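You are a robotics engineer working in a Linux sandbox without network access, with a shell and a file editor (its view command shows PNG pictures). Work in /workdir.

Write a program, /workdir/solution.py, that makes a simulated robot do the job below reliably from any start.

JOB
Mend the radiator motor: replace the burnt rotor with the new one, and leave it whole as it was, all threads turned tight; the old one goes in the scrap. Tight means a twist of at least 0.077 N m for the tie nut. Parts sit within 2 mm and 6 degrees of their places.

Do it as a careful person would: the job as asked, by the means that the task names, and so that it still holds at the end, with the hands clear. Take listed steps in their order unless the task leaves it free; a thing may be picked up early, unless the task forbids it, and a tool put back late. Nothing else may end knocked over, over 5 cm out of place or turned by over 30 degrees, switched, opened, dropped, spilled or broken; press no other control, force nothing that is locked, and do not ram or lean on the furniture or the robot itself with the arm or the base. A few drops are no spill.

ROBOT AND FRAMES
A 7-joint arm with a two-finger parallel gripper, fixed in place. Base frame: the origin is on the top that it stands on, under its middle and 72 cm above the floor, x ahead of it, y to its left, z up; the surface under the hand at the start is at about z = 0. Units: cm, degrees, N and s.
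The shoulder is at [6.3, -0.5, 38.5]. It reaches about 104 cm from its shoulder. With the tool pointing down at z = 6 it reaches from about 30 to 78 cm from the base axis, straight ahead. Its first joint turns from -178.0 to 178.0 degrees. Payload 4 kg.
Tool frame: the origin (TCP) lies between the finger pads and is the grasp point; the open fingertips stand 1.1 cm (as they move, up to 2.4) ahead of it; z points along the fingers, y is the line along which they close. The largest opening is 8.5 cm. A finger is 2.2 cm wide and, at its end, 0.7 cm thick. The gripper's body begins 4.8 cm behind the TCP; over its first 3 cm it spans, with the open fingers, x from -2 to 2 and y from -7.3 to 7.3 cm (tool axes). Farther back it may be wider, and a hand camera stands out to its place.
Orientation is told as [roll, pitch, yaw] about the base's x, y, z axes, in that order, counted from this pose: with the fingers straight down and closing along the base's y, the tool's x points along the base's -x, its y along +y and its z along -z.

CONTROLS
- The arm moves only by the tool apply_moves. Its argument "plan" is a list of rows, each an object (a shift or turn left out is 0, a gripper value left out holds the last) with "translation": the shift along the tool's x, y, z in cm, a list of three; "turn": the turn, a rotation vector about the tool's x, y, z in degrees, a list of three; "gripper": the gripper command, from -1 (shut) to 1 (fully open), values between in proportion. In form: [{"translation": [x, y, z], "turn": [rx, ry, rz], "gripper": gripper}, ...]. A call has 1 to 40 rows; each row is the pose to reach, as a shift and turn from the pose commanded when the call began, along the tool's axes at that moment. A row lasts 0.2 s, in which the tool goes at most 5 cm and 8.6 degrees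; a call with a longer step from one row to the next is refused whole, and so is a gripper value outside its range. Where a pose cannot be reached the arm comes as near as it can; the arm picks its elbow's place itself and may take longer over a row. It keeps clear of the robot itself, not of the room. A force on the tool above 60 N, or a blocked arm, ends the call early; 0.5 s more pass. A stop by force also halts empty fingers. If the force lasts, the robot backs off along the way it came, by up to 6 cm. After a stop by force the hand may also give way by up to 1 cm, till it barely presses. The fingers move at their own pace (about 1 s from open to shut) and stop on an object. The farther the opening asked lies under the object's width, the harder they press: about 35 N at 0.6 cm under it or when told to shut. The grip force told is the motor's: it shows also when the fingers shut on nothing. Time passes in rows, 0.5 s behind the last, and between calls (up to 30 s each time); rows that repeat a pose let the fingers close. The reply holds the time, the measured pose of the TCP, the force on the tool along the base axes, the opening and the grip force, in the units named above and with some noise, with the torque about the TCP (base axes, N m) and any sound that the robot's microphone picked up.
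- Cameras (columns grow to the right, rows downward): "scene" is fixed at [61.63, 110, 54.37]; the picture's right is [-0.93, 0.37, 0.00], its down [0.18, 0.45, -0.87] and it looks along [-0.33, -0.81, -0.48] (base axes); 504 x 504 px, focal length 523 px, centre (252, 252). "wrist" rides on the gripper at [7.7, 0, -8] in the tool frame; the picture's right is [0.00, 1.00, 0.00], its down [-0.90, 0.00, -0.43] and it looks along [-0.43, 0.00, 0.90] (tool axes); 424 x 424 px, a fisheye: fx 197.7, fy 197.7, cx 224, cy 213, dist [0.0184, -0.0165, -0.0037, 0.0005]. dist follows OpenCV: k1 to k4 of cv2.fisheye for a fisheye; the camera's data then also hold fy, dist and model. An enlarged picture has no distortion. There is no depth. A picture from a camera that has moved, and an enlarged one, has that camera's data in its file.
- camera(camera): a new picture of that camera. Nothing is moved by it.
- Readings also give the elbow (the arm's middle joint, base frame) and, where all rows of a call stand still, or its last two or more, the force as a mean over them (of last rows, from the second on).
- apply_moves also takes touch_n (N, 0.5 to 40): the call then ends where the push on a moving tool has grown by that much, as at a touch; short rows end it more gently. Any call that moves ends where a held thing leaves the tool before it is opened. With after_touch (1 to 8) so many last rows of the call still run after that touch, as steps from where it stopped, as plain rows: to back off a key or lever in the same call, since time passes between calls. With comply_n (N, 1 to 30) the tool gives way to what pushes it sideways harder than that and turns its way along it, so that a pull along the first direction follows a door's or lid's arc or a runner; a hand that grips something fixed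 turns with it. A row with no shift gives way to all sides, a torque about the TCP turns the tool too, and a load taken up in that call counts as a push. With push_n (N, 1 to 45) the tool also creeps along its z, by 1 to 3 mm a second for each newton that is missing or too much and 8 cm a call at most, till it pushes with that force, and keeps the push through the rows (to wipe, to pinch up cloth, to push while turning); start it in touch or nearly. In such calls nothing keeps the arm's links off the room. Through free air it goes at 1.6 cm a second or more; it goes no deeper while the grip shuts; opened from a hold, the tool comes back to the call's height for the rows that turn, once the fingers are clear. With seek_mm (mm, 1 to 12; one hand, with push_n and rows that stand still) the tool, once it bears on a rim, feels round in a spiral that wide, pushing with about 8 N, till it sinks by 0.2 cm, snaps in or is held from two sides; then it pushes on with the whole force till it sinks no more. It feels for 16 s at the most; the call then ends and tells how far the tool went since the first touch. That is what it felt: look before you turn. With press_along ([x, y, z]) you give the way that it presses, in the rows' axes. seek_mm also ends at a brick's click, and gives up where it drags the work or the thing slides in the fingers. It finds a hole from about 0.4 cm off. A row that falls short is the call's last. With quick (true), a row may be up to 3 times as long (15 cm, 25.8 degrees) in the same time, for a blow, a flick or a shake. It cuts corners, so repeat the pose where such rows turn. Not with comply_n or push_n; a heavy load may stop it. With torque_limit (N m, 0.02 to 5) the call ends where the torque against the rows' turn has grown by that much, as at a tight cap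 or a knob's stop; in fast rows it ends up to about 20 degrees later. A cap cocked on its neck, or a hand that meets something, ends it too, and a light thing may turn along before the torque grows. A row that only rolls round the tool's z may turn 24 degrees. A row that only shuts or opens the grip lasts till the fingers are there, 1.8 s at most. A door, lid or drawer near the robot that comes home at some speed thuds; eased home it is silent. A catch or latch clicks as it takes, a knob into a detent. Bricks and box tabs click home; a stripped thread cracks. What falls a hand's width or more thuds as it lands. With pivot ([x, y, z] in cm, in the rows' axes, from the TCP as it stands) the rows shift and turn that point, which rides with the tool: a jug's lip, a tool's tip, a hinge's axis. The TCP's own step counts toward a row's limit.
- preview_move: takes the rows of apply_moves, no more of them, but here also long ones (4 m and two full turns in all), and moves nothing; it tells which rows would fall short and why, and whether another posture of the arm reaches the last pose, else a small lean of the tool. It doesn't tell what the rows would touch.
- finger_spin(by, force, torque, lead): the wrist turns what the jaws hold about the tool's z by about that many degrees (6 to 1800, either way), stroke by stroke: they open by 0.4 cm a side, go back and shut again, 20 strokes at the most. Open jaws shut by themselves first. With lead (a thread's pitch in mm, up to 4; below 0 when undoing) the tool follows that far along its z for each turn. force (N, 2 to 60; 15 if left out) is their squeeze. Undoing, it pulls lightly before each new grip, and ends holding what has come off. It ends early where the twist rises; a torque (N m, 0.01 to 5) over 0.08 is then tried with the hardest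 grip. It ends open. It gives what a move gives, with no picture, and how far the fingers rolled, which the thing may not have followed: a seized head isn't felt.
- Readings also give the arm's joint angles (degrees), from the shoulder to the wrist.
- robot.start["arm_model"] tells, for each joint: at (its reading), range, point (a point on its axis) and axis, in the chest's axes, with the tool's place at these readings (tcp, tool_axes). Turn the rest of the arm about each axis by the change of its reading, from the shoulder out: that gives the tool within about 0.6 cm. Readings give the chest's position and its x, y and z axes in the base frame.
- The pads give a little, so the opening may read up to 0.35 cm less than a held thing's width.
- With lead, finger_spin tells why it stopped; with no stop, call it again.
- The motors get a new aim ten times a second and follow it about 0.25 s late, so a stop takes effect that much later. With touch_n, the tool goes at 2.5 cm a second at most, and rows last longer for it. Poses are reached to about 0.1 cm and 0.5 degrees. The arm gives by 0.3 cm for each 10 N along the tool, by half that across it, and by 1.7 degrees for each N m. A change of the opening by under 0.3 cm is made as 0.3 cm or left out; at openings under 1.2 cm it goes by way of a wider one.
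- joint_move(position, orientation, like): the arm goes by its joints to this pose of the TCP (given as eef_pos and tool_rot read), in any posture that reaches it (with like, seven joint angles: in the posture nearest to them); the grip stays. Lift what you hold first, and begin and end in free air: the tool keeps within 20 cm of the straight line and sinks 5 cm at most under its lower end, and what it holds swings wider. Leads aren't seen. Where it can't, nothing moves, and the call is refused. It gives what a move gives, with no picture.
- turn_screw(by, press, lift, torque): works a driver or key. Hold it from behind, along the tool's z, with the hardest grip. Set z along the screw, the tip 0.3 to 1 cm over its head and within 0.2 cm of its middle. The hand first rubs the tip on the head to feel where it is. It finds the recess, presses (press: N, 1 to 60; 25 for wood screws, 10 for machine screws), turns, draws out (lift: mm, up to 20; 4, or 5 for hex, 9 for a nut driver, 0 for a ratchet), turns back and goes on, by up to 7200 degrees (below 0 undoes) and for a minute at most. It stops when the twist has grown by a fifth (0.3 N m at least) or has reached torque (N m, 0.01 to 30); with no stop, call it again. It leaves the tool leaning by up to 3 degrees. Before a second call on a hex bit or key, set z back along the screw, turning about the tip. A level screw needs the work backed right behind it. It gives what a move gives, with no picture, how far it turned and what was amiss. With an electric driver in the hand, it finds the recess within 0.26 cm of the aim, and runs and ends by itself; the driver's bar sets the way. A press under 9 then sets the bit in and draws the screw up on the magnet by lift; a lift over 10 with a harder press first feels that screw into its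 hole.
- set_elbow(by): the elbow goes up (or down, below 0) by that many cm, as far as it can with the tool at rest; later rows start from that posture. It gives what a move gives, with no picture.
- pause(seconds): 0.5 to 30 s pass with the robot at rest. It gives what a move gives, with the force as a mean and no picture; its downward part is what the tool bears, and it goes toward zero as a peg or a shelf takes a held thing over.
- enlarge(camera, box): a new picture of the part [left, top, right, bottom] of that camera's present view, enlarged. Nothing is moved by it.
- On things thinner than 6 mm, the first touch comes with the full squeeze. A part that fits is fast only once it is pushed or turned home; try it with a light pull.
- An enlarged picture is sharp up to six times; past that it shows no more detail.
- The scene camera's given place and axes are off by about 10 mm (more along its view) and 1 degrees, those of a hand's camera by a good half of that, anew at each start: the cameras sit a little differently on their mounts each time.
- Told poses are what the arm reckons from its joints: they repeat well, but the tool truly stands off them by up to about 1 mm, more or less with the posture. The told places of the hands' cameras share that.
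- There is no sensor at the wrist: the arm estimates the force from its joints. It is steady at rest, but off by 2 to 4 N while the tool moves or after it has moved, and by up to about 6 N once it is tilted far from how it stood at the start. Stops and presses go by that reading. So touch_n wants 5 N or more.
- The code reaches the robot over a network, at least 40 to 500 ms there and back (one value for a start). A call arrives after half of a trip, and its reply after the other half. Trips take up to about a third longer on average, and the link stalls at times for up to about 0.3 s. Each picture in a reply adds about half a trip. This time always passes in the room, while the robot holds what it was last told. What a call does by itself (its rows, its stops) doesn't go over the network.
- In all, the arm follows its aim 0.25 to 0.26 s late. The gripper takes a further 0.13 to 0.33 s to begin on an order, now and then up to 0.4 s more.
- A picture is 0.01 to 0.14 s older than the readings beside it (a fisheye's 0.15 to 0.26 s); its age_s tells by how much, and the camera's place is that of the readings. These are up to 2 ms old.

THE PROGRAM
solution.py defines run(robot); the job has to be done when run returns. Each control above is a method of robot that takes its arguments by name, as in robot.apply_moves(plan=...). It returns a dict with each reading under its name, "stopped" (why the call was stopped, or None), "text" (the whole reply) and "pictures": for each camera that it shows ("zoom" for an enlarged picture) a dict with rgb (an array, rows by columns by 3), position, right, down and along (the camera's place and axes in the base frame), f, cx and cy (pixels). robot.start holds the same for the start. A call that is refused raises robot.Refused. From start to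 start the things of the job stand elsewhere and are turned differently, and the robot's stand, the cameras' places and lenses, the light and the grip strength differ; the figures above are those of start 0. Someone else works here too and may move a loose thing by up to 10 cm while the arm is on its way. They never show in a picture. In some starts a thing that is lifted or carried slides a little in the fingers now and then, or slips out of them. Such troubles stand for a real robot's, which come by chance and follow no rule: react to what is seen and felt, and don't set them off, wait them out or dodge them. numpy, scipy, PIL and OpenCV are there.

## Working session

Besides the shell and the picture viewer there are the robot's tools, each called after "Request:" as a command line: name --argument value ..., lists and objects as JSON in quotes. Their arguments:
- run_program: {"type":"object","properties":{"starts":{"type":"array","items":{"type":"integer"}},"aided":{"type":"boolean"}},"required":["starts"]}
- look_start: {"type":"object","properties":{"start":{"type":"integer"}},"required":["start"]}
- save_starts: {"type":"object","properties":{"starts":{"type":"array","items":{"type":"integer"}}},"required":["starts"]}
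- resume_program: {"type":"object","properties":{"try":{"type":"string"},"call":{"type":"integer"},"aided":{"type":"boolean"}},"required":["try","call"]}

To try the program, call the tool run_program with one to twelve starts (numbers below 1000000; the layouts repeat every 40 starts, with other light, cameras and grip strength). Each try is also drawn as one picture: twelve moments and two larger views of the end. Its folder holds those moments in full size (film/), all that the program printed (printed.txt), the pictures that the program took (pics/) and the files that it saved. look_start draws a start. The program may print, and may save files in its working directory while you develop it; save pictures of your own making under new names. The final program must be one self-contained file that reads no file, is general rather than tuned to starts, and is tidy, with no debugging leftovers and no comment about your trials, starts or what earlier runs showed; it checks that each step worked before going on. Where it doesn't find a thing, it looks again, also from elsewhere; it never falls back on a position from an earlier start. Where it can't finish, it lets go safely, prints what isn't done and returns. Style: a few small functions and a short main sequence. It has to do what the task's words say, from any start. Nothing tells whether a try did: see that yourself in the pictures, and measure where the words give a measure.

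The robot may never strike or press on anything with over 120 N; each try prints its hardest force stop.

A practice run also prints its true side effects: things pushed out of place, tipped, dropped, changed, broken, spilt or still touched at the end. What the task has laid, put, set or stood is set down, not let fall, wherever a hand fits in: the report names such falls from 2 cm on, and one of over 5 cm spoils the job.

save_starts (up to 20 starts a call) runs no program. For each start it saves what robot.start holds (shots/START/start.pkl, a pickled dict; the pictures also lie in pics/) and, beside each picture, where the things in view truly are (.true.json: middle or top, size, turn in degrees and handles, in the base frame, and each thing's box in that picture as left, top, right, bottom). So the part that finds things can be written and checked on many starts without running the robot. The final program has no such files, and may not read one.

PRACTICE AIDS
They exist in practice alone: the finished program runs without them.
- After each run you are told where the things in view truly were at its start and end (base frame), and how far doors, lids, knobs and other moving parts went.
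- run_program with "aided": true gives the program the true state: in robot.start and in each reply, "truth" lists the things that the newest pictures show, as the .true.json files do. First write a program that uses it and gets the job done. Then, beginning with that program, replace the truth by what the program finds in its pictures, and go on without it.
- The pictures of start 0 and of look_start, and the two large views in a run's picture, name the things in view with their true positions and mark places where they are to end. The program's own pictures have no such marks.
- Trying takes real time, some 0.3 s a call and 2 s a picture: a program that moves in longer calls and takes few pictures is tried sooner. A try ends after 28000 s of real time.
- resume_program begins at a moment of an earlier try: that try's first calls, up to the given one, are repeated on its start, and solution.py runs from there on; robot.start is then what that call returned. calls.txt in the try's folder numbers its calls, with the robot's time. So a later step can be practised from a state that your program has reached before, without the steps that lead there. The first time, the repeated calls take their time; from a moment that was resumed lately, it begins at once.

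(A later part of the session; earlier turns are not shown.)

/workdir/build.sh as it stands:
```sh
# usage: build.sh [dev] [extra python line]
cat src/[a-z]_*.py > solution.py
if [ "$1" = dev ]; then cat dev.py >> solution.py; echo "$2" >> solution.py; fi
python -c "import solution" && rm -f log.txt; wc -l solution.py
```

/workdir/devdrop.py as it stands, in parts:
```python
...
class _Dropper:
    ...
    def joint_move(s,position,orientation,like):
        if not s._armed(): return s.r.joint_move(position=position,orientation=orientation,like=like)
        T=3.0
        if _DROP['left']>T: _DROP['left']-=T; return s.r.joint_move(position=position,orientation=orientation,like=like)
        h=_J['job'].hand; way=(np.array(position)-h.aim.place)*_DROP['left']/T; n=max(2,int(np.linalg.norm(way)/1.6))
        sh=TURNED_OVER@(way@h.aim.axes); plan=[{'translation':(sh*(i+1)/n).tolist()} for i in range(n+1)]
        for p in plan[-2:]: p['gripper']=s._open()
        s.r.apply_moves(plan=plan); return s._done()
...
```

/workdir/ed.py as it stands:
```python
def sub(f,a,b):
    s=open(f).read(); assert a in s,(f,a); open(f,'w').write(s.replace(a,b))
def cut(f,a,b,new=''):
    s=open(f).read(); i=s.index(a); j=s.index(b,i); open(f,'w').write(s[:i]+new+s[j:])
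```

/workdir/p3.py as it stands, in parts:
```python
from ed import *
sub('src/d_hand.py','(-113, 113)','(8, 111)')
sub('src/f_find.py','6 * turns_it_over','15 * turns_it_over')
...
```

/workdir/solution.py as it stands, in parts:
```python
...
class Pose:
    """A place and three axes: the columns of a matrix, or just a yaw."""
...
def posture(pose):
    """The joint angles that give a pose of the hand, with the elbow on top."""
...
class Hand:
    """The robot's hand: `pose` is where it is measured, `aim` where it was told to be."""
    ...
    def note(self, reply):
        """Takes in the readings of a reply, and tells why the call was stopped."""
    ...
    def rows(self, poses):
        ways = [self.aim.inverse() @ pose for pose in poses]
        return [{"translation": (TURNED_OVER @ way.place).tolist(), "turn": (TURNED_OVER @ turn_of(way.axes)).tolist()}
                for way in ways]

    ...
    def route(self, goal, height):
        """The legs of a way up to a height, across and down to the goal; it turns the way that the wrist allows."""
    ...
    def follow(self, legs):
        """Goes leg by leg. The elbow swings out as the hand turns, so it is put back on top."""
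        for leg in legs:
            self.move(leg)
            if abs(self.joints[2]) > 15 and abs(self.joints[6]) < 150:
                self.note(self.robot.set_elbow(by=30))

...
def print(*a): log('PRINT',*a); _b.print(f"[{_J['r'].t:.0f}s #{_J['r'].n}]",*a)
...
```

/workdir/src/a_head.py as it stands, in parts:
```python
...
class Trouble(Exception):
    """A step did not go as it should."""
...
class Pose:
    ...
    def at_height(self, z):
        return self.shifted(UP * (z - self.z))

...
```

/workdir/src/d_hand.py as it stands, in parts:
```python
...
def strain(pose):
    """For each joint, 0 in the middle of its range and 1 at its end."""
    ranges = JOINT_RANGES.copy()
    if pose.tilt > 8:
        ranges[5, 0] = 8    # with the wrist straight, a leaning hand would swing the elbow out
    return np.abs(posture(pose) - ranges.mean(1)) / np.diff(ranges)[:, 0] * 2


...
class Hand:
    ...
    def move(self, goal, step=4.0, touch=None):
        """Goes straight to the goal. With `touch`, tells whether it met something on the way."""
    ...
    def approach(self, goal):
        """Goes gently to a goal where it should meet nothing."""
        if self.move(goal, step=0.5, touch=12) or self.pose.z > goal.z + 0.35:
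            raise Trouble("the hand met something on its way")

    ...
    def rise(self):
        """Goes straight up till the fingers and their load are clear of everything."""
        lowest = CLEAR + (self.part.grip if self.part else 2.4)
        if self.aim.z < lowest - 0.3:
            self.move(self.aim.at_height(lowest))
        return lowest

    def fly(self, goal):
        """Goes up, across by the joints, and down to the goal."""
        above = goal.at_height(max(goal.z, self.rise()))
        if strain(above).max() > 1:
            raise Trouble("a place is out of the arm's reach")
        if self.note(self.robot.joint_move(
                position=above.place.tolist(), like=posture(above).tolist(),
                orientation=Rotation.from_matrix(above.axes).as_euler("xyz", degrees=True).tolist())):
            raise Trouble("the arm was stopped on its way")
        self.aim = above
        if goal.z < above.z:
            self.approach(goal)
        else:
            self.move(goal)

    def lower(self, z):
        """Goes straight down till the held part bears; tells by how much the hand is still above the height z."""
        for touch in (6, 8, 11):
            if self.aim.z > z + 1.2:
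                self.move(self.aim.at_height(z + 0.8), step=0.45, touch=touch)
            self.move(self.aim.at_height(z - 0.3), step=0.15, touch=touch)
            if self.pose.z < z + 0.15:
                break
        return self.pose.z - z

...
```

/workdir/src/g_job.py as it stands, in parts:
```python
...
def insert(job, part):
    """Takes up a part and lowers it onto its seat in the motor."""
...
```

View /workdir/runs/028_start33/film.png

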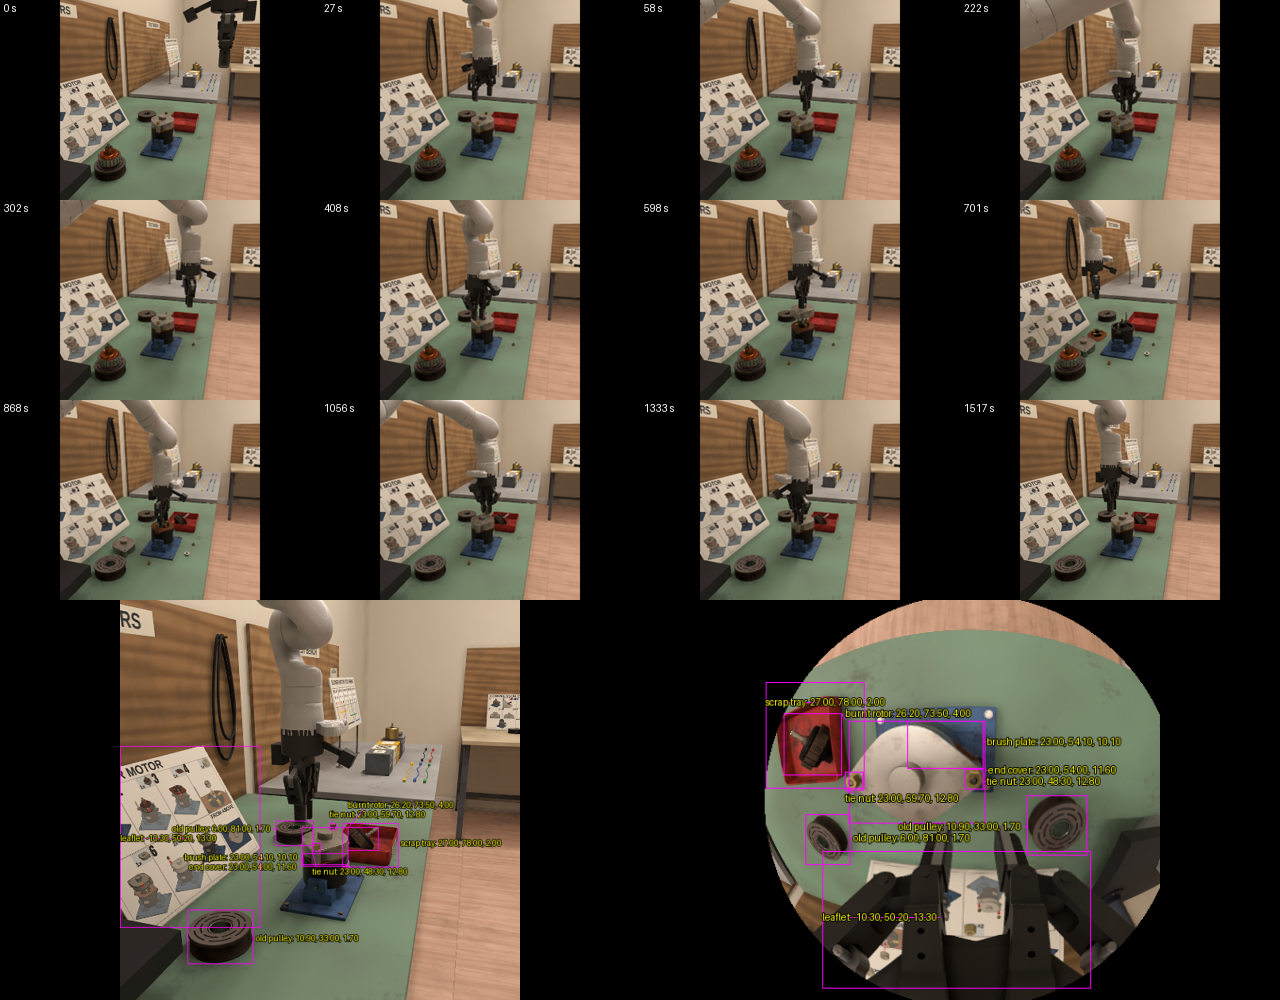

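```bash
cd /workdir; grep REFUSED runs/028_start33/log.txt | sed -e "s/\(\.[0-9]\)[0-9]*/\1/g" | cut -c50-260; grep -l REFUSED runs/0[12]*/log.txt; grep "^mount" runs/028_start33/log.txt; grep -c "" runs/028_start*/log.txt | tr '\n' ' '; grep -h "joint_ fly<carry" runs/028*/log.txt | cut -c1-140; grep -h PREVIEW runs/028*/log.txt | cut -c1-140;  grep -h "ELBOW" runs/028*/log.txt | cut -c1-140 | head
```

```text
 moved {'position': [8.9, 32.0, 19.9], 'like': [84.7, 21.8, 0.0, 126.3, -0.0, 31.8, -74.7], 'orientation': [0.0, 0.0, -169.9]}
 moved {'position': [8.6, 33.2, 19.9], 'like': [85.4, 22.8, 0.0, 124.3, -0.0, 32.7, -95.4], 'orientation': [0.0, 0.0, 170.0]}
 moved {'position': [9.2, 31.2, 19.9], 'like': [84.0, 21.1, 0.0, 127.6, -0.0, 31.1, -54.0], 'orientation': [0.0, 0.0, -149.9]}
 moved {'position': [9.5, 30.9, 19.9], 'like': [83.5, 20.8, 0.0, 128.2, -0.0, 30.8, -33.5], 'orientation': [0.0, 0.0, -130.0]}
 moved {'position': [9.2, 33.7, 19.9], 'like': [84.4, 23.3, 0.0, 123.3, 6.3e-15, 33.2, -114.4], 'orientation': [0.0, 0.0, 150.0]}
runs/016_start11/log.txt
runs/016_start2/log.txt
runs/017_start10/log.txt
runs/017_start14/log.txt
runs/017_start16/log.txt
runs/025_start18/log.txt
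runs/028_start33/log.txt
mount [-0.21 0.03 0.55 -0.25 0.31 -0.04] motor [23.13 54.12 0.00] 90.14
runs/028_start22/log.txt:484 runs/028_start23/log.txt:470 runs/028_start24/log.txt:484 runs/028_start25/log.txt:468 runs/028_start28/log.txt:460 runs/028_start29/log.txt:534 runs/028_start30/log.txt:470 runs/028_start32/log.txt:471 runs/028_start33/log.txt:502 runs/028_start34/log.txt:472 runs/028_start4/log.txt:469 runs/028_start9/log.txt:465 PREVIEW would fall short: row 5, 6, 7, 8 (row 5: joint 7 at its end (1 is at the shoulder); short by 0.7 cm and 136.0 degrees; another postu
PREVIEW would fall short: row 5, 6, 7, 8 (row 5: joint 7 at its end (1 is at the shoulder); short by 1.0 cm and 122.0 degrees; another postu
PREVIEW would fall short: row 6, 7, 8 (row 6: joint 6, 7 at its end (1 is at the shoulder); short by 0.7 cm and 97.0 degrees; another postur
PREVIEW would fall short: row 5, 6, 7 (row 5: joint 7 at its end (1 is at the shoulder); short by 1.1 cm and 130.0 degrees; another posture 
PREVIEW would fall short: row 6, 7 (row 6: joint 7 at its end (1 is at the shoulder); short by 0.9 cm and 109.0 degrees; another posture of 
PREVIEW would fall short: row 6, 7, 8, 9, 10 (row 6: joint 7 at its end (1 is at the shoulder); short by 1.1 cm and 128.0 degrees; another p
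PREVIEW would fall short: row 5, 6, 7, 8, 9 (row 5: joint 7 at its end (1 is at the shoulder); short by 0.7 cm and 152.0 degrees; another po
PREVIEW would fall short: row 5, 6, 7, 8 (row 5: joint 7 at its end (1 is at the shoulder); short by 0.9 cm and 137.0 degrees; another postu
PREVIEW would fall short: row 5, 6, 7 (row 5: joint 7 at its end (1 is at the shoulder); short by 0.9 cm and 150.0 degrees; another posture 
PREVIEW would fall short: row 6, 7 (row 6: joint 7 at its end (1 is at the shoulder); short by 0.8 cm and 133.0 degrees; another posture of 
PREVIEW would fall short: row 5, 6, 7, 8 (row 5: joint 7 at its end (1 is at the shoulder); short by 0.9 cm and 160.0 degrees; another postu
PREVIEW would fall short: row 5, 6 (row 5: joint 7 at its end (1 is at the shoulder); short by 1.5 cm and 162.0 degrees; another posture of 
PREVIEW would fall short: row 5, 6, 7, 8 (row 5: joint 7 at its end (1 is at the shoulder); short by 0.8 cm and 139.0 degrees; another postu
PREVIEW would fall short: row 5, 6, 7, 8 (row 5: joint 6, 7 at its end (1 is at the shoulder); short by 0.7 cm and 123.0 degrees; another po
PREVIEW would fall short: row 5, 6, 7, 8 (row 5: joint 6, 7 at its end (1 is at the shoulder); short by 0.6 cm and 146.0 degrees; another po
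PREVIEW would fall short: row 5, 6, 7, 8 (row 5: joint 6, 7 at its end (1 is at the shoulder); short by 0.8 cm and 145.0 degrees; another po
PREVIEW would fall short: row 5, 6, 7 (row 5: joint 6, 7 at its end (1 is at the shoulder); short by 1.1 cm and 138.0 degrees; another postu
PREVIEW would fall short: row 6, 7 (row 6: joint 7 at its end (1 is at the shoulder); short by 0.9 cm and 116.0 degrees; another posture of 
PREVIEW would fall short: row 5, 6 (row 5: joint 7 at its end (1 is at the shoulder); short by 1.5 cm and 151.0 degrees; another posture of 
PREVIEW would fall short: row 6, 7, 8, 9 (row 6: joint 7 at its end (1 is at the shoulder); short by 0.7 cm and 110.0 degrees; another postu
PREVIEW would fall short: row 6, 7, 8 (row 6: joint 7 at its end (1 is at the shoulder); short by 0.6 cm and 100.0 degrees; another posture 
PREVIEW would fall short: row 5, 6, 7 (row 5: joint 7 at its end (1 is at the shoulder); short by 1.1 cm and 127.0 degrees; another posture 
PREVIEW would fall short: row 6, 7 (row 6: joint 7 at its end (1 is at the shoulder); short by 0.8 cm and 108.0 degrees; another posture of 
PREVIEW would fall short: row 5, 6, 7, 8 (row 5: joint 7 at its end (1 is at the shoulder); short by 1.1 cm and 125.0 degrees; another postu
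PREVIEW would fall short: row 5, 6, 7, 8, 9 (row 5: joint 7 at its end (1 is at the shoulder); short by 0.9 cm and 155.0 degrees; another po
PREVIEW would fall short: row 5, 6, 7 (row 5: joint 7 at its end (1 is at the shoulder); short by 1.1 cm and 144.0 degrees; another posture 
PREVIEW would fall short: row 6, 7, 8 (row 6: joint 7 at its end (1 is at the shoulder); short by 0.7 cm and 110.0 degrees; another posture 
PREVIEW would fall short: row 5, 6, 7, 8 (row 5: joint 7 at its end (1 is at the shoulder); short by 0.8 cm and 134.0 degrees; another postu
PREVIEW would fall short: row 6, 7 (row 6: joint 7 at its end (1 is at the shoulder); short by 0.9 cm and 142.0 degrees; another posture of 
PREVIEW would fall short: row 5, 6, 7, 8 (row 5: joint 6, 7 at its end (1 is at the shoulder); short by 0.8 cm and 143.0 degrees; another po
PREVIEW would fall short: row 5, 6, 7, 8 (row 5: joint 6, 7 at its end (1 is at the shoulder); short by 0.7 cm and 122.0 degrees; another po
PREVIEW would fall short: row 5, 6, 7, 8 (row 5: joint 6, 7 at its end (1 is at the shoulder); short by 0.8 cm and 135.0 degrees; another po
PREVIEW would fall short: row 5, 6, 7, 8 (row 5: joint 6, 7 at its end (1 is at the shoulder); short by 0.6 cm and 149.0 degrees; another po
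PREVIEW would fall short: row 6, 7 (row 6: joint 6, 7 at its end (1 is at the shoulder); short by 0.6 cm and 104.0 degrees; another posture 
PREVIEW would fall short: row 5, 6, 7 (row 5: joint 6, 7 at its end (1 is at the shoulder); short by 1.0 cm and 122.0 degrees; another postu
PREVIEW would fall short: row 5, 6 (row 5: joint 6, 7 at its end (1 is at the shoulder); short by 1.1 cm and 135.0 degrees; another posture 
PREVIEW would fall short: row 5, 6, 7, 8 (row 5: joint 6, 7 at its end (1 is at the shoulder); short by 0.7 cm and 138.0 degrees; another po
PREVIEW would fall short: row 5, 6, 7, 8 (row 5: joint 6, 7 at its end (1 is at the shoulder); short by 1.0 cm and 124.0 degrees; another po
PREVIEW would fall short: row 5, 6, 7, 8 (row 5: joint 7 at its end (1 is at the shoulder); short by 1.0 cm and 146.0 degrees; another postu
PREVIEW would fall short: row 5, 6, 7 (row 5: joint 7 at its end (1 is at the shoulder); short by 1.1 cm and 132.0 degrees; another posture 
PREVIEW would fall short: row 6, 7 (row 6: joint 7 at its end (1 is at the shoulder); short by 0.9 cm and 110.0 degrees; another posture of 
PREVIEW would fall short: row 5, 6, 7, 8, 9, 10 (row 5: joint 7 at its end (1 is at the shoulder); short by 1.5 cm and 172.0 degrees; anothe
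PREVIEW would fall short: row 5, 6 (row 5: joint 7 at its end (1 is at the shoulder); short by 1.7 cm and 141.0 degrees; another posture of 
PREVIEW would fall short: row 5, 6, 7, 8 (row 5: joint 7 at its end (1 is at the shoulder); short by 0.9 cm and 140.0 degrees; another postu
PREVIEW would fall short: row 5, 6, 7, 8, 9 (row 5: joint 7 at its end (1 is at the shoulder); short by 0.8 cm and 156.0 degrees; another po
PREVIEW would fall short: row 5, 6, 7 (row 5: joint 7 at its end (1 is at the shoulder); short by 1.0 cm and 154.0 degrees; another posture 
PREVIEW would fall short: row 6, 7 (row 6: joint 7 at its end (1 is at the shoulder); short by 1.0 cm and 141.0 degrees; another posture of 
PREVIEW would fall short: row 5, 6 (row 5: joint 7 at its end (1 is at the shoulder); short by 1.7 cm and 171.0 degrees; another posture of 
PREVIEW would fall short: row 5, 6, 7, 8, 9 (row 5: joint 7 at its end (1 is at the shoulder); short by 0.8 cm and 164.0 degrees; another po
PREVIEW would fall short: row 5, 6, 7, 8 (row 5: joint 7 at its end (1 is at the shoulder); short by 0.4 cm and 141.0 degrees; another postu
PREVIEW would fall short: row 5, 6, 7, 8 (row 5: joint 7 at its end (1 is at the shoulder); short by 0.6 cm and 151.0 degrees; another postu
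PREVIEW would fall short: row 5, 6, 7, 8 (row 5: joint 7 at its end (1 is at the shoulder); short by 0.9 cm and 145.0 degrees; another postu
PREVIEW would fall short: row 5, 6, 7 (row 5: joint 7 at its end (1 is at the shoulder); short by 0.8 cm and 134.0 degrees; another posture 
PREVIEW would fall short: row 6, 7 (row 6: joint 7 at its end (1 is at the shoulder); short by 0.8 cm and 110.0 degrees; another posture of 
PREVIEW would fall short: row 5, 6, 7, 8, 9 (row 5: joint 7 at its end (1 is at the shoulder); short by 0.8 cm and 156.0 degrees; another po
PREVIEW would fall short: row 5, 6, 7, 8 (row 5: joint 7 at its end (1 is at the shoulder); short by 0.9 cm and 146.0 degrees; another postu
PREVIEW would fall short: row 6, 7, 8 (row 6: joint 7 at its end (1 is at the shoulder); short by 0.7 cm and 124.0 degrees; another posture 
PREVIEW would fall short: row 5, 6, 7 (row 5: joint 7 at its end (1 is at the shoulder); short by 1.2 cm and 157.0 degrees; another posture 
PREVIEW would fall short: row 6, 7, 8, 9 (row 6: joint 7 at its end (1 is at the shoulder); short by 0.9 cm and 112.0 degrees; another postu
PREVIEW would fall short: row 6, 7 (row 6: joint 7 at its end (1 is at the shoulder); short by 1.1 cm and 144.0 degrees; another posture of 
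PREVIEW would fall short: row 6, 7, 8, 9 (row 6: joint 7 at its end (1 is at the shoulder); short by 0.3 cm and 108.0 degrees; another postu
PREVIEW would fall short: row 5, 6, 7, 8, 9 (row 5: joint 7 at its end (1 is at the shoulder); short by 0.5 cm and 143.0 degrees; another po
PREVIEW would fall short: row 5, 6, 7, 8 (row 5: joint 6, 7 at its end (1 is at the shoulder); short by 0.6 cm and 134.0 degrees; another po
PREVIEW would fall short: row 6, 7, 8 (row 6: joint 7 at its end (1 is at the shoulder); short by 0.5 cm and 105.0 degrees; another posture 
PREVIEW would fall short: row 5, 6, 7 (row 5: joint 6, 7 at its end (1 is at the shoulder); short by 0.8 cm and 138.0 degrees; another postu
PREVIEW would fall short: row 6, 7 (row 6: joint 6, 7 at its end (1 is at the shoulder); short by 0.6 cm and 122.0 degrees; another posture 
PREVIEW would fall short: row 5, 6, 7, 8, 9 (row 5: joint 7 at its end (1 is at the shoulder); short by 0.9 cm and 157.0 degrees; another po
PREVIEW would fall short: row 5, 6, 7, 8 (row 5: joint 7 at its end (1 is at the shoulder); short by 0.9 cm and 135.0 degrees; another postu
PREVIEW would fall short: row 6, 7, 8, 9 (row 6: joint 7 at its end (1 is at the shoulder); short by 0.6 cm and 118.0 degrees; another postu
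PREVIEW would fall short: row 5, 6, 7, 8 (row 5: joint 7 at its end (1 is at the shoulder); short by 0.9 cm and 164.0 degrees; another postu
PREVIEW would fall short: row 5, 6, 7 (row 5: joint 7 at its end (1 is at the shoulder); short by 1.1 cm and 157.0 degrees; another posture 
PREVIEW would fall short: row 6, 7 (row 6: joint 7 at its end (1 is at the shoulder); short by 1.1 cm and 146.0 degrees; another posture of 
PREVIEW would fall short: row 5, 6 (row 5: joint 7 at its end (1 is at the shoulder); short by 1.3 cm and 156.0 degrees; another posture of 
PREVIEW would fall short: row 5, 6, 7, 8 (row 5: joint 6, 7 at its end (1 is at the shoulder); short by 0.8 cm and 119.0 degrees; another po
PREVIEW would fall short: row 5, 6, 7, 8 (row 5: joint 6, 7 at its end (1 is at the shoulder); short by 0.7 cm and 133.0 degrees; another po
PREVIEW would fall short: row 6, 7, 8 (row 6: joint 6, 7 at its end (1 is at the shoulder); short by 0.6 cm and 86.0 degrees; another postur
PREVIEW would fall short: row 6, 7, 8, 9, 10 (row 6: joint 7 at its end (1 is at the shoulder); short by 1.0 cm and 126.0 degrees; another p
PREVIEW would fall short: row 5, 6, 7 (row 5: joint 6, 7 at its end (1 is at the shoulder); short by 1.0 cm and 118.0 degrees; another postu
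PREVIEW would fall short: row 6, 7 (row 6: joint 6, 7 at its end (1 is at the shoulder); short by 0.8 cm and 99.0 degrees; another posture o
PREVIEW would fall short: row 5, 6, 7, 8 (row 5: joint 6, 7 at its end (1 is at the shoulder); short by 1.3 cm and 140.0 degrees; another po
PREVIEW would fall short: row 5, 6, 7, 8 (row 5: joint 7 at its end (1 is at the shoulder); short by 0.7 cm and 135.0 degrees; another postu
PREVIEW would fall short: row 5, 6, 7, 8 (row 5: joint 6, 7 at its end (1 is at the shoulder); short by 0.7 cm and 117.0 degrees; another po
PREVIEW would fall short: row 6, 7, 8 (row 6: joint 6, 7 at its end (1 is at the shoulder); short by 0.4 cm and 92.0 degrees; another postur
PREVIEW would fall short: row 6, 7, 8 (row 6: joint 6, 7 at its end (1 is at the shoulder); short by 0.5 cm and 90.0 degrees; another postur
PREVIEW would fall short: row 5, 6, 7 (row 5: joint 7 at its end (1 is at the shoulder); short by 1.1 cm and 135.0 degrees; another posture 
PREVIEW would fall short: row 6, 7 (row 6: joint 7 at its end (1 is at the shoulder); short by 0.9 cm and 113.0 degrees; another posture of 
PREVIEW would fall short: row 5, 6, 7, 8, 9 (row 5: joint 7 at its end (1 is at the shoulder); short by 0.9 cm and 150.0 degrees; another po
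PREVIEW would fall short: row 5, 6, 7, 8 (row 5: joint 7 at its end (1 is at the shoulder); short by 0.7 cm and 141.0 degrees; another postu
PREVIEW would fall short: row 5, 6, 7, 8 (row 5: joint 7 at its end (1 is at the shoulder); short by 1.1 cm and 151.0 degrees; another postu
PREVIEW would fall short: row 6, 7 (row 6: joint 7 at its end (1 is at the shoulder); short by 0.7 cm and 135.0 degrees; another posture of 
PREVIEW would fall short: row 5, 6, 7 (row 5: joint 7 at its end (1 is at the shoulder); short by 1.0 cm and 149.0 degrees; another posture 
PREVIEW would fall short: row 5, 6 (row 5: joint 7 at its end (1 is at the shoulder); short by 1.4 cm and 166.0 degrees; another posture of 
PREVIEW would fall short: row 5, 6, 7, 8, 9 (row 5: joint 7 at its end (1 is at the shoulder); short by 0.8 cm and 152.0 degrees; another po
PREVIEW would fall short: row 5, 6, 7, 8 (row 5: joint 7 at its end (1 is at the shoulder); short by 0.9 cm and 142.0 degrees; another postu
PREVIEW would fall short: row 5, 6, 7, 8 (row 5: joint 7 at its end (1 is at the shoulder); short by 0.9 cm and 162.0 degrees; another postu
PREVIEW would fall short: row 5, 6, 7 (row 5: joint 7 at its end (1 is at the shoulder); short by 1.2 cm and 151.0 degrees; another posture 
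PREVIEW would fall short: row 6, 7 (row 6: joint 7 at its end (1 is at the shoulder); short by 1.0 cm and 138.0 degrees; another posture of 
PREVIEW would fall short: row 5, 6, 7, 8 (row 5: joint 7 at its end (1 is at the shoulder); short by 0.5 cm and 137.0 degrees; another postu
PREVIEW would fall short: row 5, 6, 7, 8, 9 (row 5: joint 7 at its end (1 is at the shoulder); short by 0.6 cm and 151.0 degrees; another po
PREVIEW would fall short: row 5, 6, 7, 8 (row 5: joint 7 at its end (1 is at the shoulder); short by 0.6 cm and 123.0 degrees; another postu
PREVIEW would fall short: row 6, 7, 8 (row 6: joint 6, 7 at its end (1 is at the shoulder); short by 0.5 cm and 97.0 degrees; another postur
PREVIEW would fall short: row 5, 6, 7 (row 5: joint 6, 7 at its end (1 is at the shoulder); short by 0.6 cm and 129.0 degrees; another postu
PREVIEW would fall short: row 6, 7 (row 6: joint 6, 7 at its end (1 is at the shoulder); short by 0.5 cm and 113.0 degrees; another posture 
PREVIEW would fall short: row 5, 6, 7, 8 (row 5: joint 7 at its end (1 is at the shoulder); short by 0.7 cm and 139.0 degrees; another postu
PREVIEW would fall short: row 5, 6, 7, 8 (row 5: joint 6, 7 at its end (1 is at the shoulder); short by 0.8 cm and 124.0 degrees; another po
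PREVIEW would fall short: row 6, 7, 8 (row 6: joint 6, 7 at its end (1 is at the shoulder); short by 0.5 cm and 99.0 degrees; another postur
PREVIEW would fall short: row 5, 6, 7 (row 5: joint 7 at its end (1 is at the shoulder); short by 1.1 cm and 140.0 degrees; another posture 
PREVIEW would fall short: row 6, 7, 8 (row 6: joint 6, 7 at its end (1 is at the shoulder); short by 0.5 cm and 100.0 degrees; another postu
PREVIEW would fall short: row 6, 7 (row 6: joint 7 at its end (1 is at the shoulder); short by 0.9 cm and 117.0 degrees; another posture of 
PREVIEW would fall short: row 5, 6, 7, 8, 9 (row 5: joint 7 at its end (1 is at the shoulder); short by 0.6 cm and 145.0 degrees; another po
PREVIEW would fall short: row 5, 6, 7, 8 (row 5: joint 7 at its end (1 is at the shoulder); short by 0.7 cm and 136.0 degrees; another postu
PREVIEW would fall short: row 5, 6, 7, 8 (row 5: joint 7 at its end (1 is at the shoulder); short by 0.8 cm and 156.0 degrees; another postu
PREVIEW would fall short: row 6, 7 (row 6: joint 7 at its end (1 is at the shoulder); short by 0.8 cm and 129.0 degrees; another posture of 
PREVIEW would fall short: row 5, 6, 7 (row 5: joint 7 at its end (1 is at the shoulder); short by 0.8 cm and 145.0 degrees; another posture 
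PREVIEW would fall short: row 5, 6, 7, 8 (row 5: joint 6, 7 at its end (1 is at the shoulder); short by 0.6 cm and 141.0 degrees; another po
PREVIEW would fall short: row 5, 6, 7, 8 (row 5: joint 6, 7 at its end (1 is at the shoulder); short by 0.7 cm and 134.0 degrees; another po
PREVIEW would fall short: row 5, 6, 7, 8 (row 5: joint 6, 7 at its end (1 is at the shoulder); short by 0.8 cm and 123.0 degrees; another po
PREVIEW would fall short: row 5, 6, 7, 8 (row 5: joint 6, 7 at its end (1 is at the shoulder); short by 0.9 cm and 144.0 degrees; another po
PREVIEW would fall short: row 5, 6, 7 (row 5: joint 6, 7 at its end (1 is at the shoulder); short by 0.9 cm and 127.0 degrees; another postu
PREVIEW would fall short: row 5, 6 (row 5: joint 6, 7 at its end (1 is at the shoulder); short by 1.6 cm and 145.0 degrees; another posture 
PREVIEW would fall short: row 5, 6, 7, 8 (row 5: joint 7 at its end (1 is at the shoulder); short by 1.0 cm and 134.0 degrees; another postu
PREVIEW would fall short: row 6, 7, 8 (row 6: joint 7 at its end (1 is at the shoulder); short by 0.6 cm and 100.0 degrees; another posture 
PREVIEW would fall short: row 6, 7, 8, 9 (row 6: joint 7 at its end (1 is at the shoulder); short by 0.5 cm and 122.0 degrees; another postu
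PREVIEW would fall short: row 5, 6, 7 (row 5: joint 7 at its end (1 is at the shoulder); short by 1.1 cm and 156.0 degrees; another posture 
PREVIEW would fall short: row 6, 7 (row 6: joint 7 at its end (1 is at the shoulder); short by 1.0 cm and 143.0 degrees; another posture of 
PREVIEW would fall short: row 6, 7, 8, 9 (row 6: joint 7 at its end (1 is at the shoulder); short by 0.7 cm and 114.0 degrees; another postu
PREVIEW would fall short: row 5, 6 (row 5: joint 7 at its end (1 is at the shoulder); short by 2.1 cm and 175.0 degrees; another posture of 
PREVIEW would fall short: row 5, 6, 7, 8, 9 (row 5: joint 7 at its end (1 is at the shoulder); short by 0.8 cm and 166.0 degrees; another po
PREVIEW would fall short: row 5, 6, 7, 8, 9 (row 5: joint 7 at its end (1 is at the shoulder); short by 0.8 cm and 157.0 degrees; another po
PREVIEW would fall short: row 5, 6, 7, 8 (row 5: joint 7 at its end (1 is at the shoulder); short by 0.8 cm and 146.0 degrees; another postu
PREVIEW would fall short: row 5, 6, 7, 8 (row 5: joint 7 at its end (1 is at the shoulder); short by 0.9 cm and 169.0 degrees; another postu
PREVIEW would fall short: row 5, 6, 7 (row 5: joint 7 at its end (1 is at the shoulder); short by 1.2 cm and 160.0 degrees; another posture 
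PREVIEW would fall short: row 6, 7 (row 6: joint 7 at its end (1 is at the shoulder); short by 1.1 cm and 143.0 degrees; another posture of 
PREVIEW would fall short: row 5, 6 (row 5: joint 7 at its end (1 is at the shoulder); short by 1.6 cm and 172.0 degrees; another posture of 
PREVIEW would fall short: row 5, 6, 7, 8, 9 (row 5: joint 7 at its end (1 is at the shoulder); short by 0.8 cm and 161.0 degrees; another po
PREVIEW would fall short: row 5, 6, 7, 8, 9 (row 5: joint 7 at its end (1 is at the shoulder); short by 0.9 cm and 155.0 degrees; another po
PREVIEW would fall short: row 5, 6, 7, 8 (row 5: joint 6, 7 at its end (1 is at the shoulder); short by 0.9 cm and 136.0 degrees; another po
PREVIEW would fall short: row 5, 6, 7, 8 (row 5: joint 7 at its end (1 is at the shoulder); short by 1.0 cm and 146.0 degrees; another postu
PREVIEW would fall short: row 5, 6, 7 (row 5: joint 7 at its end (1 is at the shoulder); short by 1.3 cm and 157.0 degrees; another posture 
PREVIEW would fall short: row 6, 7 (row 6: joint 7 at its end (1 is at the shoulder); short by 1.1 cm and 142.0 degrees; another posture of 
PREVIEW would fall short: row 5, 6 (row 5: joint 7 at its end (1 is at the shoulder); short by 1.9 cm and 171.0 degrees; another posture of 
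```

```bash
cd /workdir; for f in runs/016_start11 runs/016_start2 runs/017_start10 runs/017_start14 runs/017_start16 runs/025_start18; do grep -m1 -B1 REFUSED $f/log.txt | sed -e "s/\(\.[0-9]\)[0-9]*/\1/g" | cut -c1-240; done; echo; grep -h PREVIEW runs/02[2-8]*/log.txt | grep -v "7 at its end" | cut -c1-110 | sed 's/row [0-9, ]*//g; s/[0-9.]* cm.*//' | sort | uniq -c | sort -rn | head -5; grep -c PREVIEW runs/028*/log.txt | grep -v ":0"
```

```text
   HELD burnt rotor [0.0 -0.0 -10.7] moved [0.0 -0.0 -0.5] turned [-0.1 0.1 0.0]
REFUSED joint_move it found no way there; nothing moved {'position': [35.9, 4.1, 27.7], 'like': [56.4, 29.5, 0.0, 130.8, 53.7, 65.2, -160.6], 'orientation': [0.0, 54.9, 119.9]}
   HELD burnt rotor [0.0 -0.0 -10.3] moved [0.0 0.0 -0.1] turned [-0.0 0.4 -0.0]
REFUSED joint_move it found no way there; nothing moved {'position': [35.9, 3.4, 27.7], 'like': [55.5, 28.9, 0.0, 131.7, 54.5, 64.4, -160.6], 'orientation': [0.1, 54.5, 120.0]}
   HELD burnt rotor [0.0 -0.0 -10.2] moved [0.0 -0.1 0.0] turned [-0.7 -0.1 -0.0]
REFUSED joint_move it found no way there; nothing moved {'position': [74.5, 29.4, 27.7], 'like': [13.1, 45.3, 0.0, 90.8, 75.2, -26.0, -54.2], 'orientation': [0.6, 55.1, -135.0]}
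   HELD burnt rotor [0.1 -0.0 -10.2] moved [0.0 -0.0 0.0] turned [-1.0 -0.2 -0.0]
REFUSED joint_move it found no way there; nothing moved {'position': [37.0, 63.3, 27.7], 'like': [51.1, 42.7, 0.0, 97.3, 75.3, -31.4, -48.5], 'orientation': [0.7, 55.3, -90.0]}
   HELD burnt rotor [0.0 0.0 -10.2] moved [0.0 0.0 -0.0] turned [0.7 0.1 0.0]
REFUSED joint_move it found no way there; nothing moved {'position': [22.8, 27.0, 27.7], 'like': [107.6, 27.7, 0.0, 136.6, 63.8, 60.7, -163.2], 'orientation': [-0.6, 54.9, 179.9]}
#2627 3200s apply_ grip<hover<locate m[-29.8 -20.6 19.9] y49.4 t2.4 F[-1 -2 -1] w8.5 q[2 -75] 
REFUSED joint_move it found no way there; nothing moved {'position': [-13.4, 33.5, 19.9], 'like': [120.5, 27.9, 0.0, 114.1, 1.0, 38.3, 18.6], 'orientation': [0.4, -0.6, -39.9]}

      6 PREVIEW would fall short: (: joint 4 at its end (1 is at the shoulder); short by 
      1 PREVIEW would fall short: (: joint 6 at its end (1 is at the shoulder); short by 
      1 PREVIEW would fall short: (: joint 4, 6 at its end (1 is at the shoulder); short by 
      1 PREVIEW would fall short: (: joint 4 at its end (1 is at the shoulder); short by 7.3
runs/028_start22/log.txt:12
runs/028_start23/log.txt:12
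runs/028_start24/log.txt:12
runs/028_start25/log.txt:12
runs/028_start28/log.txt:6
runs/028_start29/log.txt:12
runs/028_start30/log.txt:14
runs/028_start32/log.txt:12
runs/028_start33/log.txt:11
runs/028_start34/log.txt:11
runs/028_start4/log.txt:13
runs/028_start9/log.txt:14
```

```bash
cd /workdir; grep -E "=====|PREVIEW" runs/028_start4/log.txt | cut -c1-40 | uniq -c | grep -B1 PREVIEW; grep -m3 -B2 PREVIEW runs/028_start4/log.txt | cut -c1-330 | head -8; grep -c "would fall short" runs/028_start4/log.txt
```

```text
      1 ===== park first tie nut real 29
      4 PREVIEW would fall short: row 5, 6, 7, 8
      1 PREVIEW would fall short: row 5, 6, 7 (r
      1 PREVIEW would fall short: row 5, 6 (row 
      1 ===== park second tie nut real 266
      1 PREVIEW would fall short: row 5, 6, 7, 8
      1 PREVIEW would fall short: row 6, 7, 8 (r
      1 PREVIEW would fall short: row 6, 7, 8, 9
      1 PREVIEW would fall short: row 5, 6, 7 (r
      1 PREVIEW would fall short: row 6, 7 (row 
      1 PREVIEW would fall short: row 6, 7, 8, 9
      1 PREVIEW would fall short: row 5, 6 (row 
#56 262s finger twist<take_hold<pick m[5.72 0.11 16.16] y-132.4 t0.1 F[1 -0 -0] w1.2 q[-52 165] it has come off its thread and is still held fingers rolled: -480.0 strokes: 4
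#57 263s apply_ move<pick<park m[5.71 0.10 16.70] y-132.4 t0.1 F[2 -1 0] w1.2 q[-52 166] 
PREVIEW would fall short: row 5, 6, 7, 8 (row 5: joint 6, 7 at its end (1 is at the shoulder); short by 0.6 cm and 141.0 degrees; another posture of the arm r
PREVIEW would fall short: row 5, 6, 7, 8 (row 5: joint 6, 7 at its end (1 is at the shoulder); short by 0.7 cm and 134.0 degrees; another posture of the arm r
PREVIEW would fall short: row 5, 6, 7, 8 (row 5: joint 6, 7 at its end (1 is at the shoulder); short by 0.8 cm and 123.0 degrees; another posture of the arm r
13
```

```bash
cd /workdir; cat > x4.py <<'E'

def run(robot):
    hand=Hand(robot); home=hand.pose
    def go(p):
        try:
            r=robot.joint_move(position=p.place.tolist(), like=posture(p).tolist(), orientation=Rotation.from_matrix(p.axes).as_euler("xyz", degrees=True).tolist())
            return 'ok' if not r['stopped'] else 'STOP'
        except robot.Refused as e: return 'no'
    for xyz in [(8.9,32,19.9),(8.9,32,23),(8.9,32,27),(8.9,32,32),(11,32,19.9),(13,30.5,19.9),(23,24,19.9),(8.9,36,19.9),(8.9,42,19.9)]:
        out=[]
        for yaw in (190,250,310):
            out.append(go(Pose(xyz,yaw)))
            if out[-1]!='no': go(home)
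        print(xyz,out)
    hand.note(robot.pause(seconds=0.5)); hand.aim=hand.pose
    p=Pose([8.9,32,19.9],190); print(robot.preview_move(plan=hand.rows(hand.route(p,38)))['text'][:200])
    hand.follow(hand.route(p,38)); print(hand.pose.place,hand.joints); print(go(home))
E
cat src/[a-z]_*.py x4.py > solution.py; grep -n "^24[2-5]\b" runs/028_start33/calls.txt | cut -c1-100
```

```text
242:242 757.1 s apply_moves
243:243 757.3 s camera
244:244 759.8 s apply_moves
245:245 761.4 s apply_moves
```

Request:
resume_program --try "028_start33" --call 244

```text
start 33: the program ran to its end; ended at 997 s after 56 calls; force stops 0; side effects: none; picture: runs/029_start33/film.png
truly, at the start (base frame, cm): new rotor middle [10.9, 33.0, 5.5], turned 87.0 degrees; brush plate middle [23.0, 54.0, 10.1], turned 90.0 degrees; end cover middle [23.0, 54.0, 11.7], turned 90.0 degrees; tie nut middle [23.0, 48.3, 12.8], turned 90.0 degrees; tie nut middle [23.0, 59.7, 12.8], turned 90.0 degrees; scrap top [27.0, 78.0, 0.4], turned 90.0 degrees
truly, at the end (base frame, cm): new rotor middle [10.9, 33.0, 5.5], turned 87.0 degrees; brush plate middle [8.7, 60.8, 0.8], turned 120.0 degrees; white spacer middle [33.8, 50.2, 0.5], turned 90.0 degrees; end cover middle [8.7, 47.6, 2.1], turned 120.0 degrees; tie nut middle [21.9, 40.6, 0.5], turned 30.0 degrees; tie nut middle [35.1, 58.6, 0.5], turned -71.0 degrees; burnt rotor middle [26.2, 73.5, 4.0], turned 156.0 degrees; old pulley middle [10.9, 33.0, 1.7], turned 87.0 degrees; scrap tray middle [27.0, 78.0, 2.0], turned 90.0 degrees; leaflet middle [-10.3, 50.2, 13.3], turned 87.0 degrees
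(8.9, 32, 19.9) ['no', 'no', 'no']
(8.9, 32, 23) ['ok', 'ok', 'ok']
(8.9, 32, 27) ['ok', 'ok', 'ok']
(8.9, 32, 32) ['ok', 'ok', 'ok']
(11, 32, 19.9) ['ok', 'ok', 'ok']
(13, 30.5, 19.9) ['ok', 'ok', 'ok']
(23, 24, 19.9) ['ok', 'ok', 'ok']
(8.9, 36, 19.9) ['ok', 'no', 'ok']
(8.9, 42, 19.9) ['ok', 'ok', 'ok']
every row is in reach
[ 8.75 32.   19.88] [80.2, 21.9, -5.8, 126.5, 3.9, 31.6, -79.0]
ok
```

```bash
cd /workdir; cat > /tmp/e.py <<'E'
import sys; sys.path.insert(0,'/workdir')
from ed import *
cut('src/d_hand.py','    def fly(self, goal):','    def lower(self, z):','''    def swing(self, goal):
        """Goes to the goal by the joints; tells whether there was a way."""
        angles = Rotation.from_matrix(goal.axes).as_euler("xyz", degrees=True).tolist()
        try:
            reply = self.robot.joint_move(position=goal.place.tolist(), orientation=angles, like=posture(goal).tolist())
        except self.robot.Refused:
            return False
        if self.note(reply):
            raise Trouble("the arm was stopped on its way")
        self.aim = goal
        return True

    def fly(self, goal):
        """Goes up, across by the joints, and down to the goal."""
        height = max(goal.z, self.rise())
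        choices = [goal.at_height(height + more) for more in (0, 5, 12)]
        if not any(self.swing(above) for above in choices if strain(above).max() < 1):
            raise Trouble("a place is out of the arm's reach")
        if goal.z < self.aim.z:
            self.approach(goal)
        else:
            self.move(goal)

''')
E
python /tmp/e.py; sh build.sh dev; ls runs | grep -E "^0(2[78])_" | sed 's/.*start//' | sort -nu | tr '\n' ' '
```

```text
1296 solution.py
1 2 4 6 9 12 17 18 20 22 23 24 25 27 28 29 30 32 33 34 36 
```

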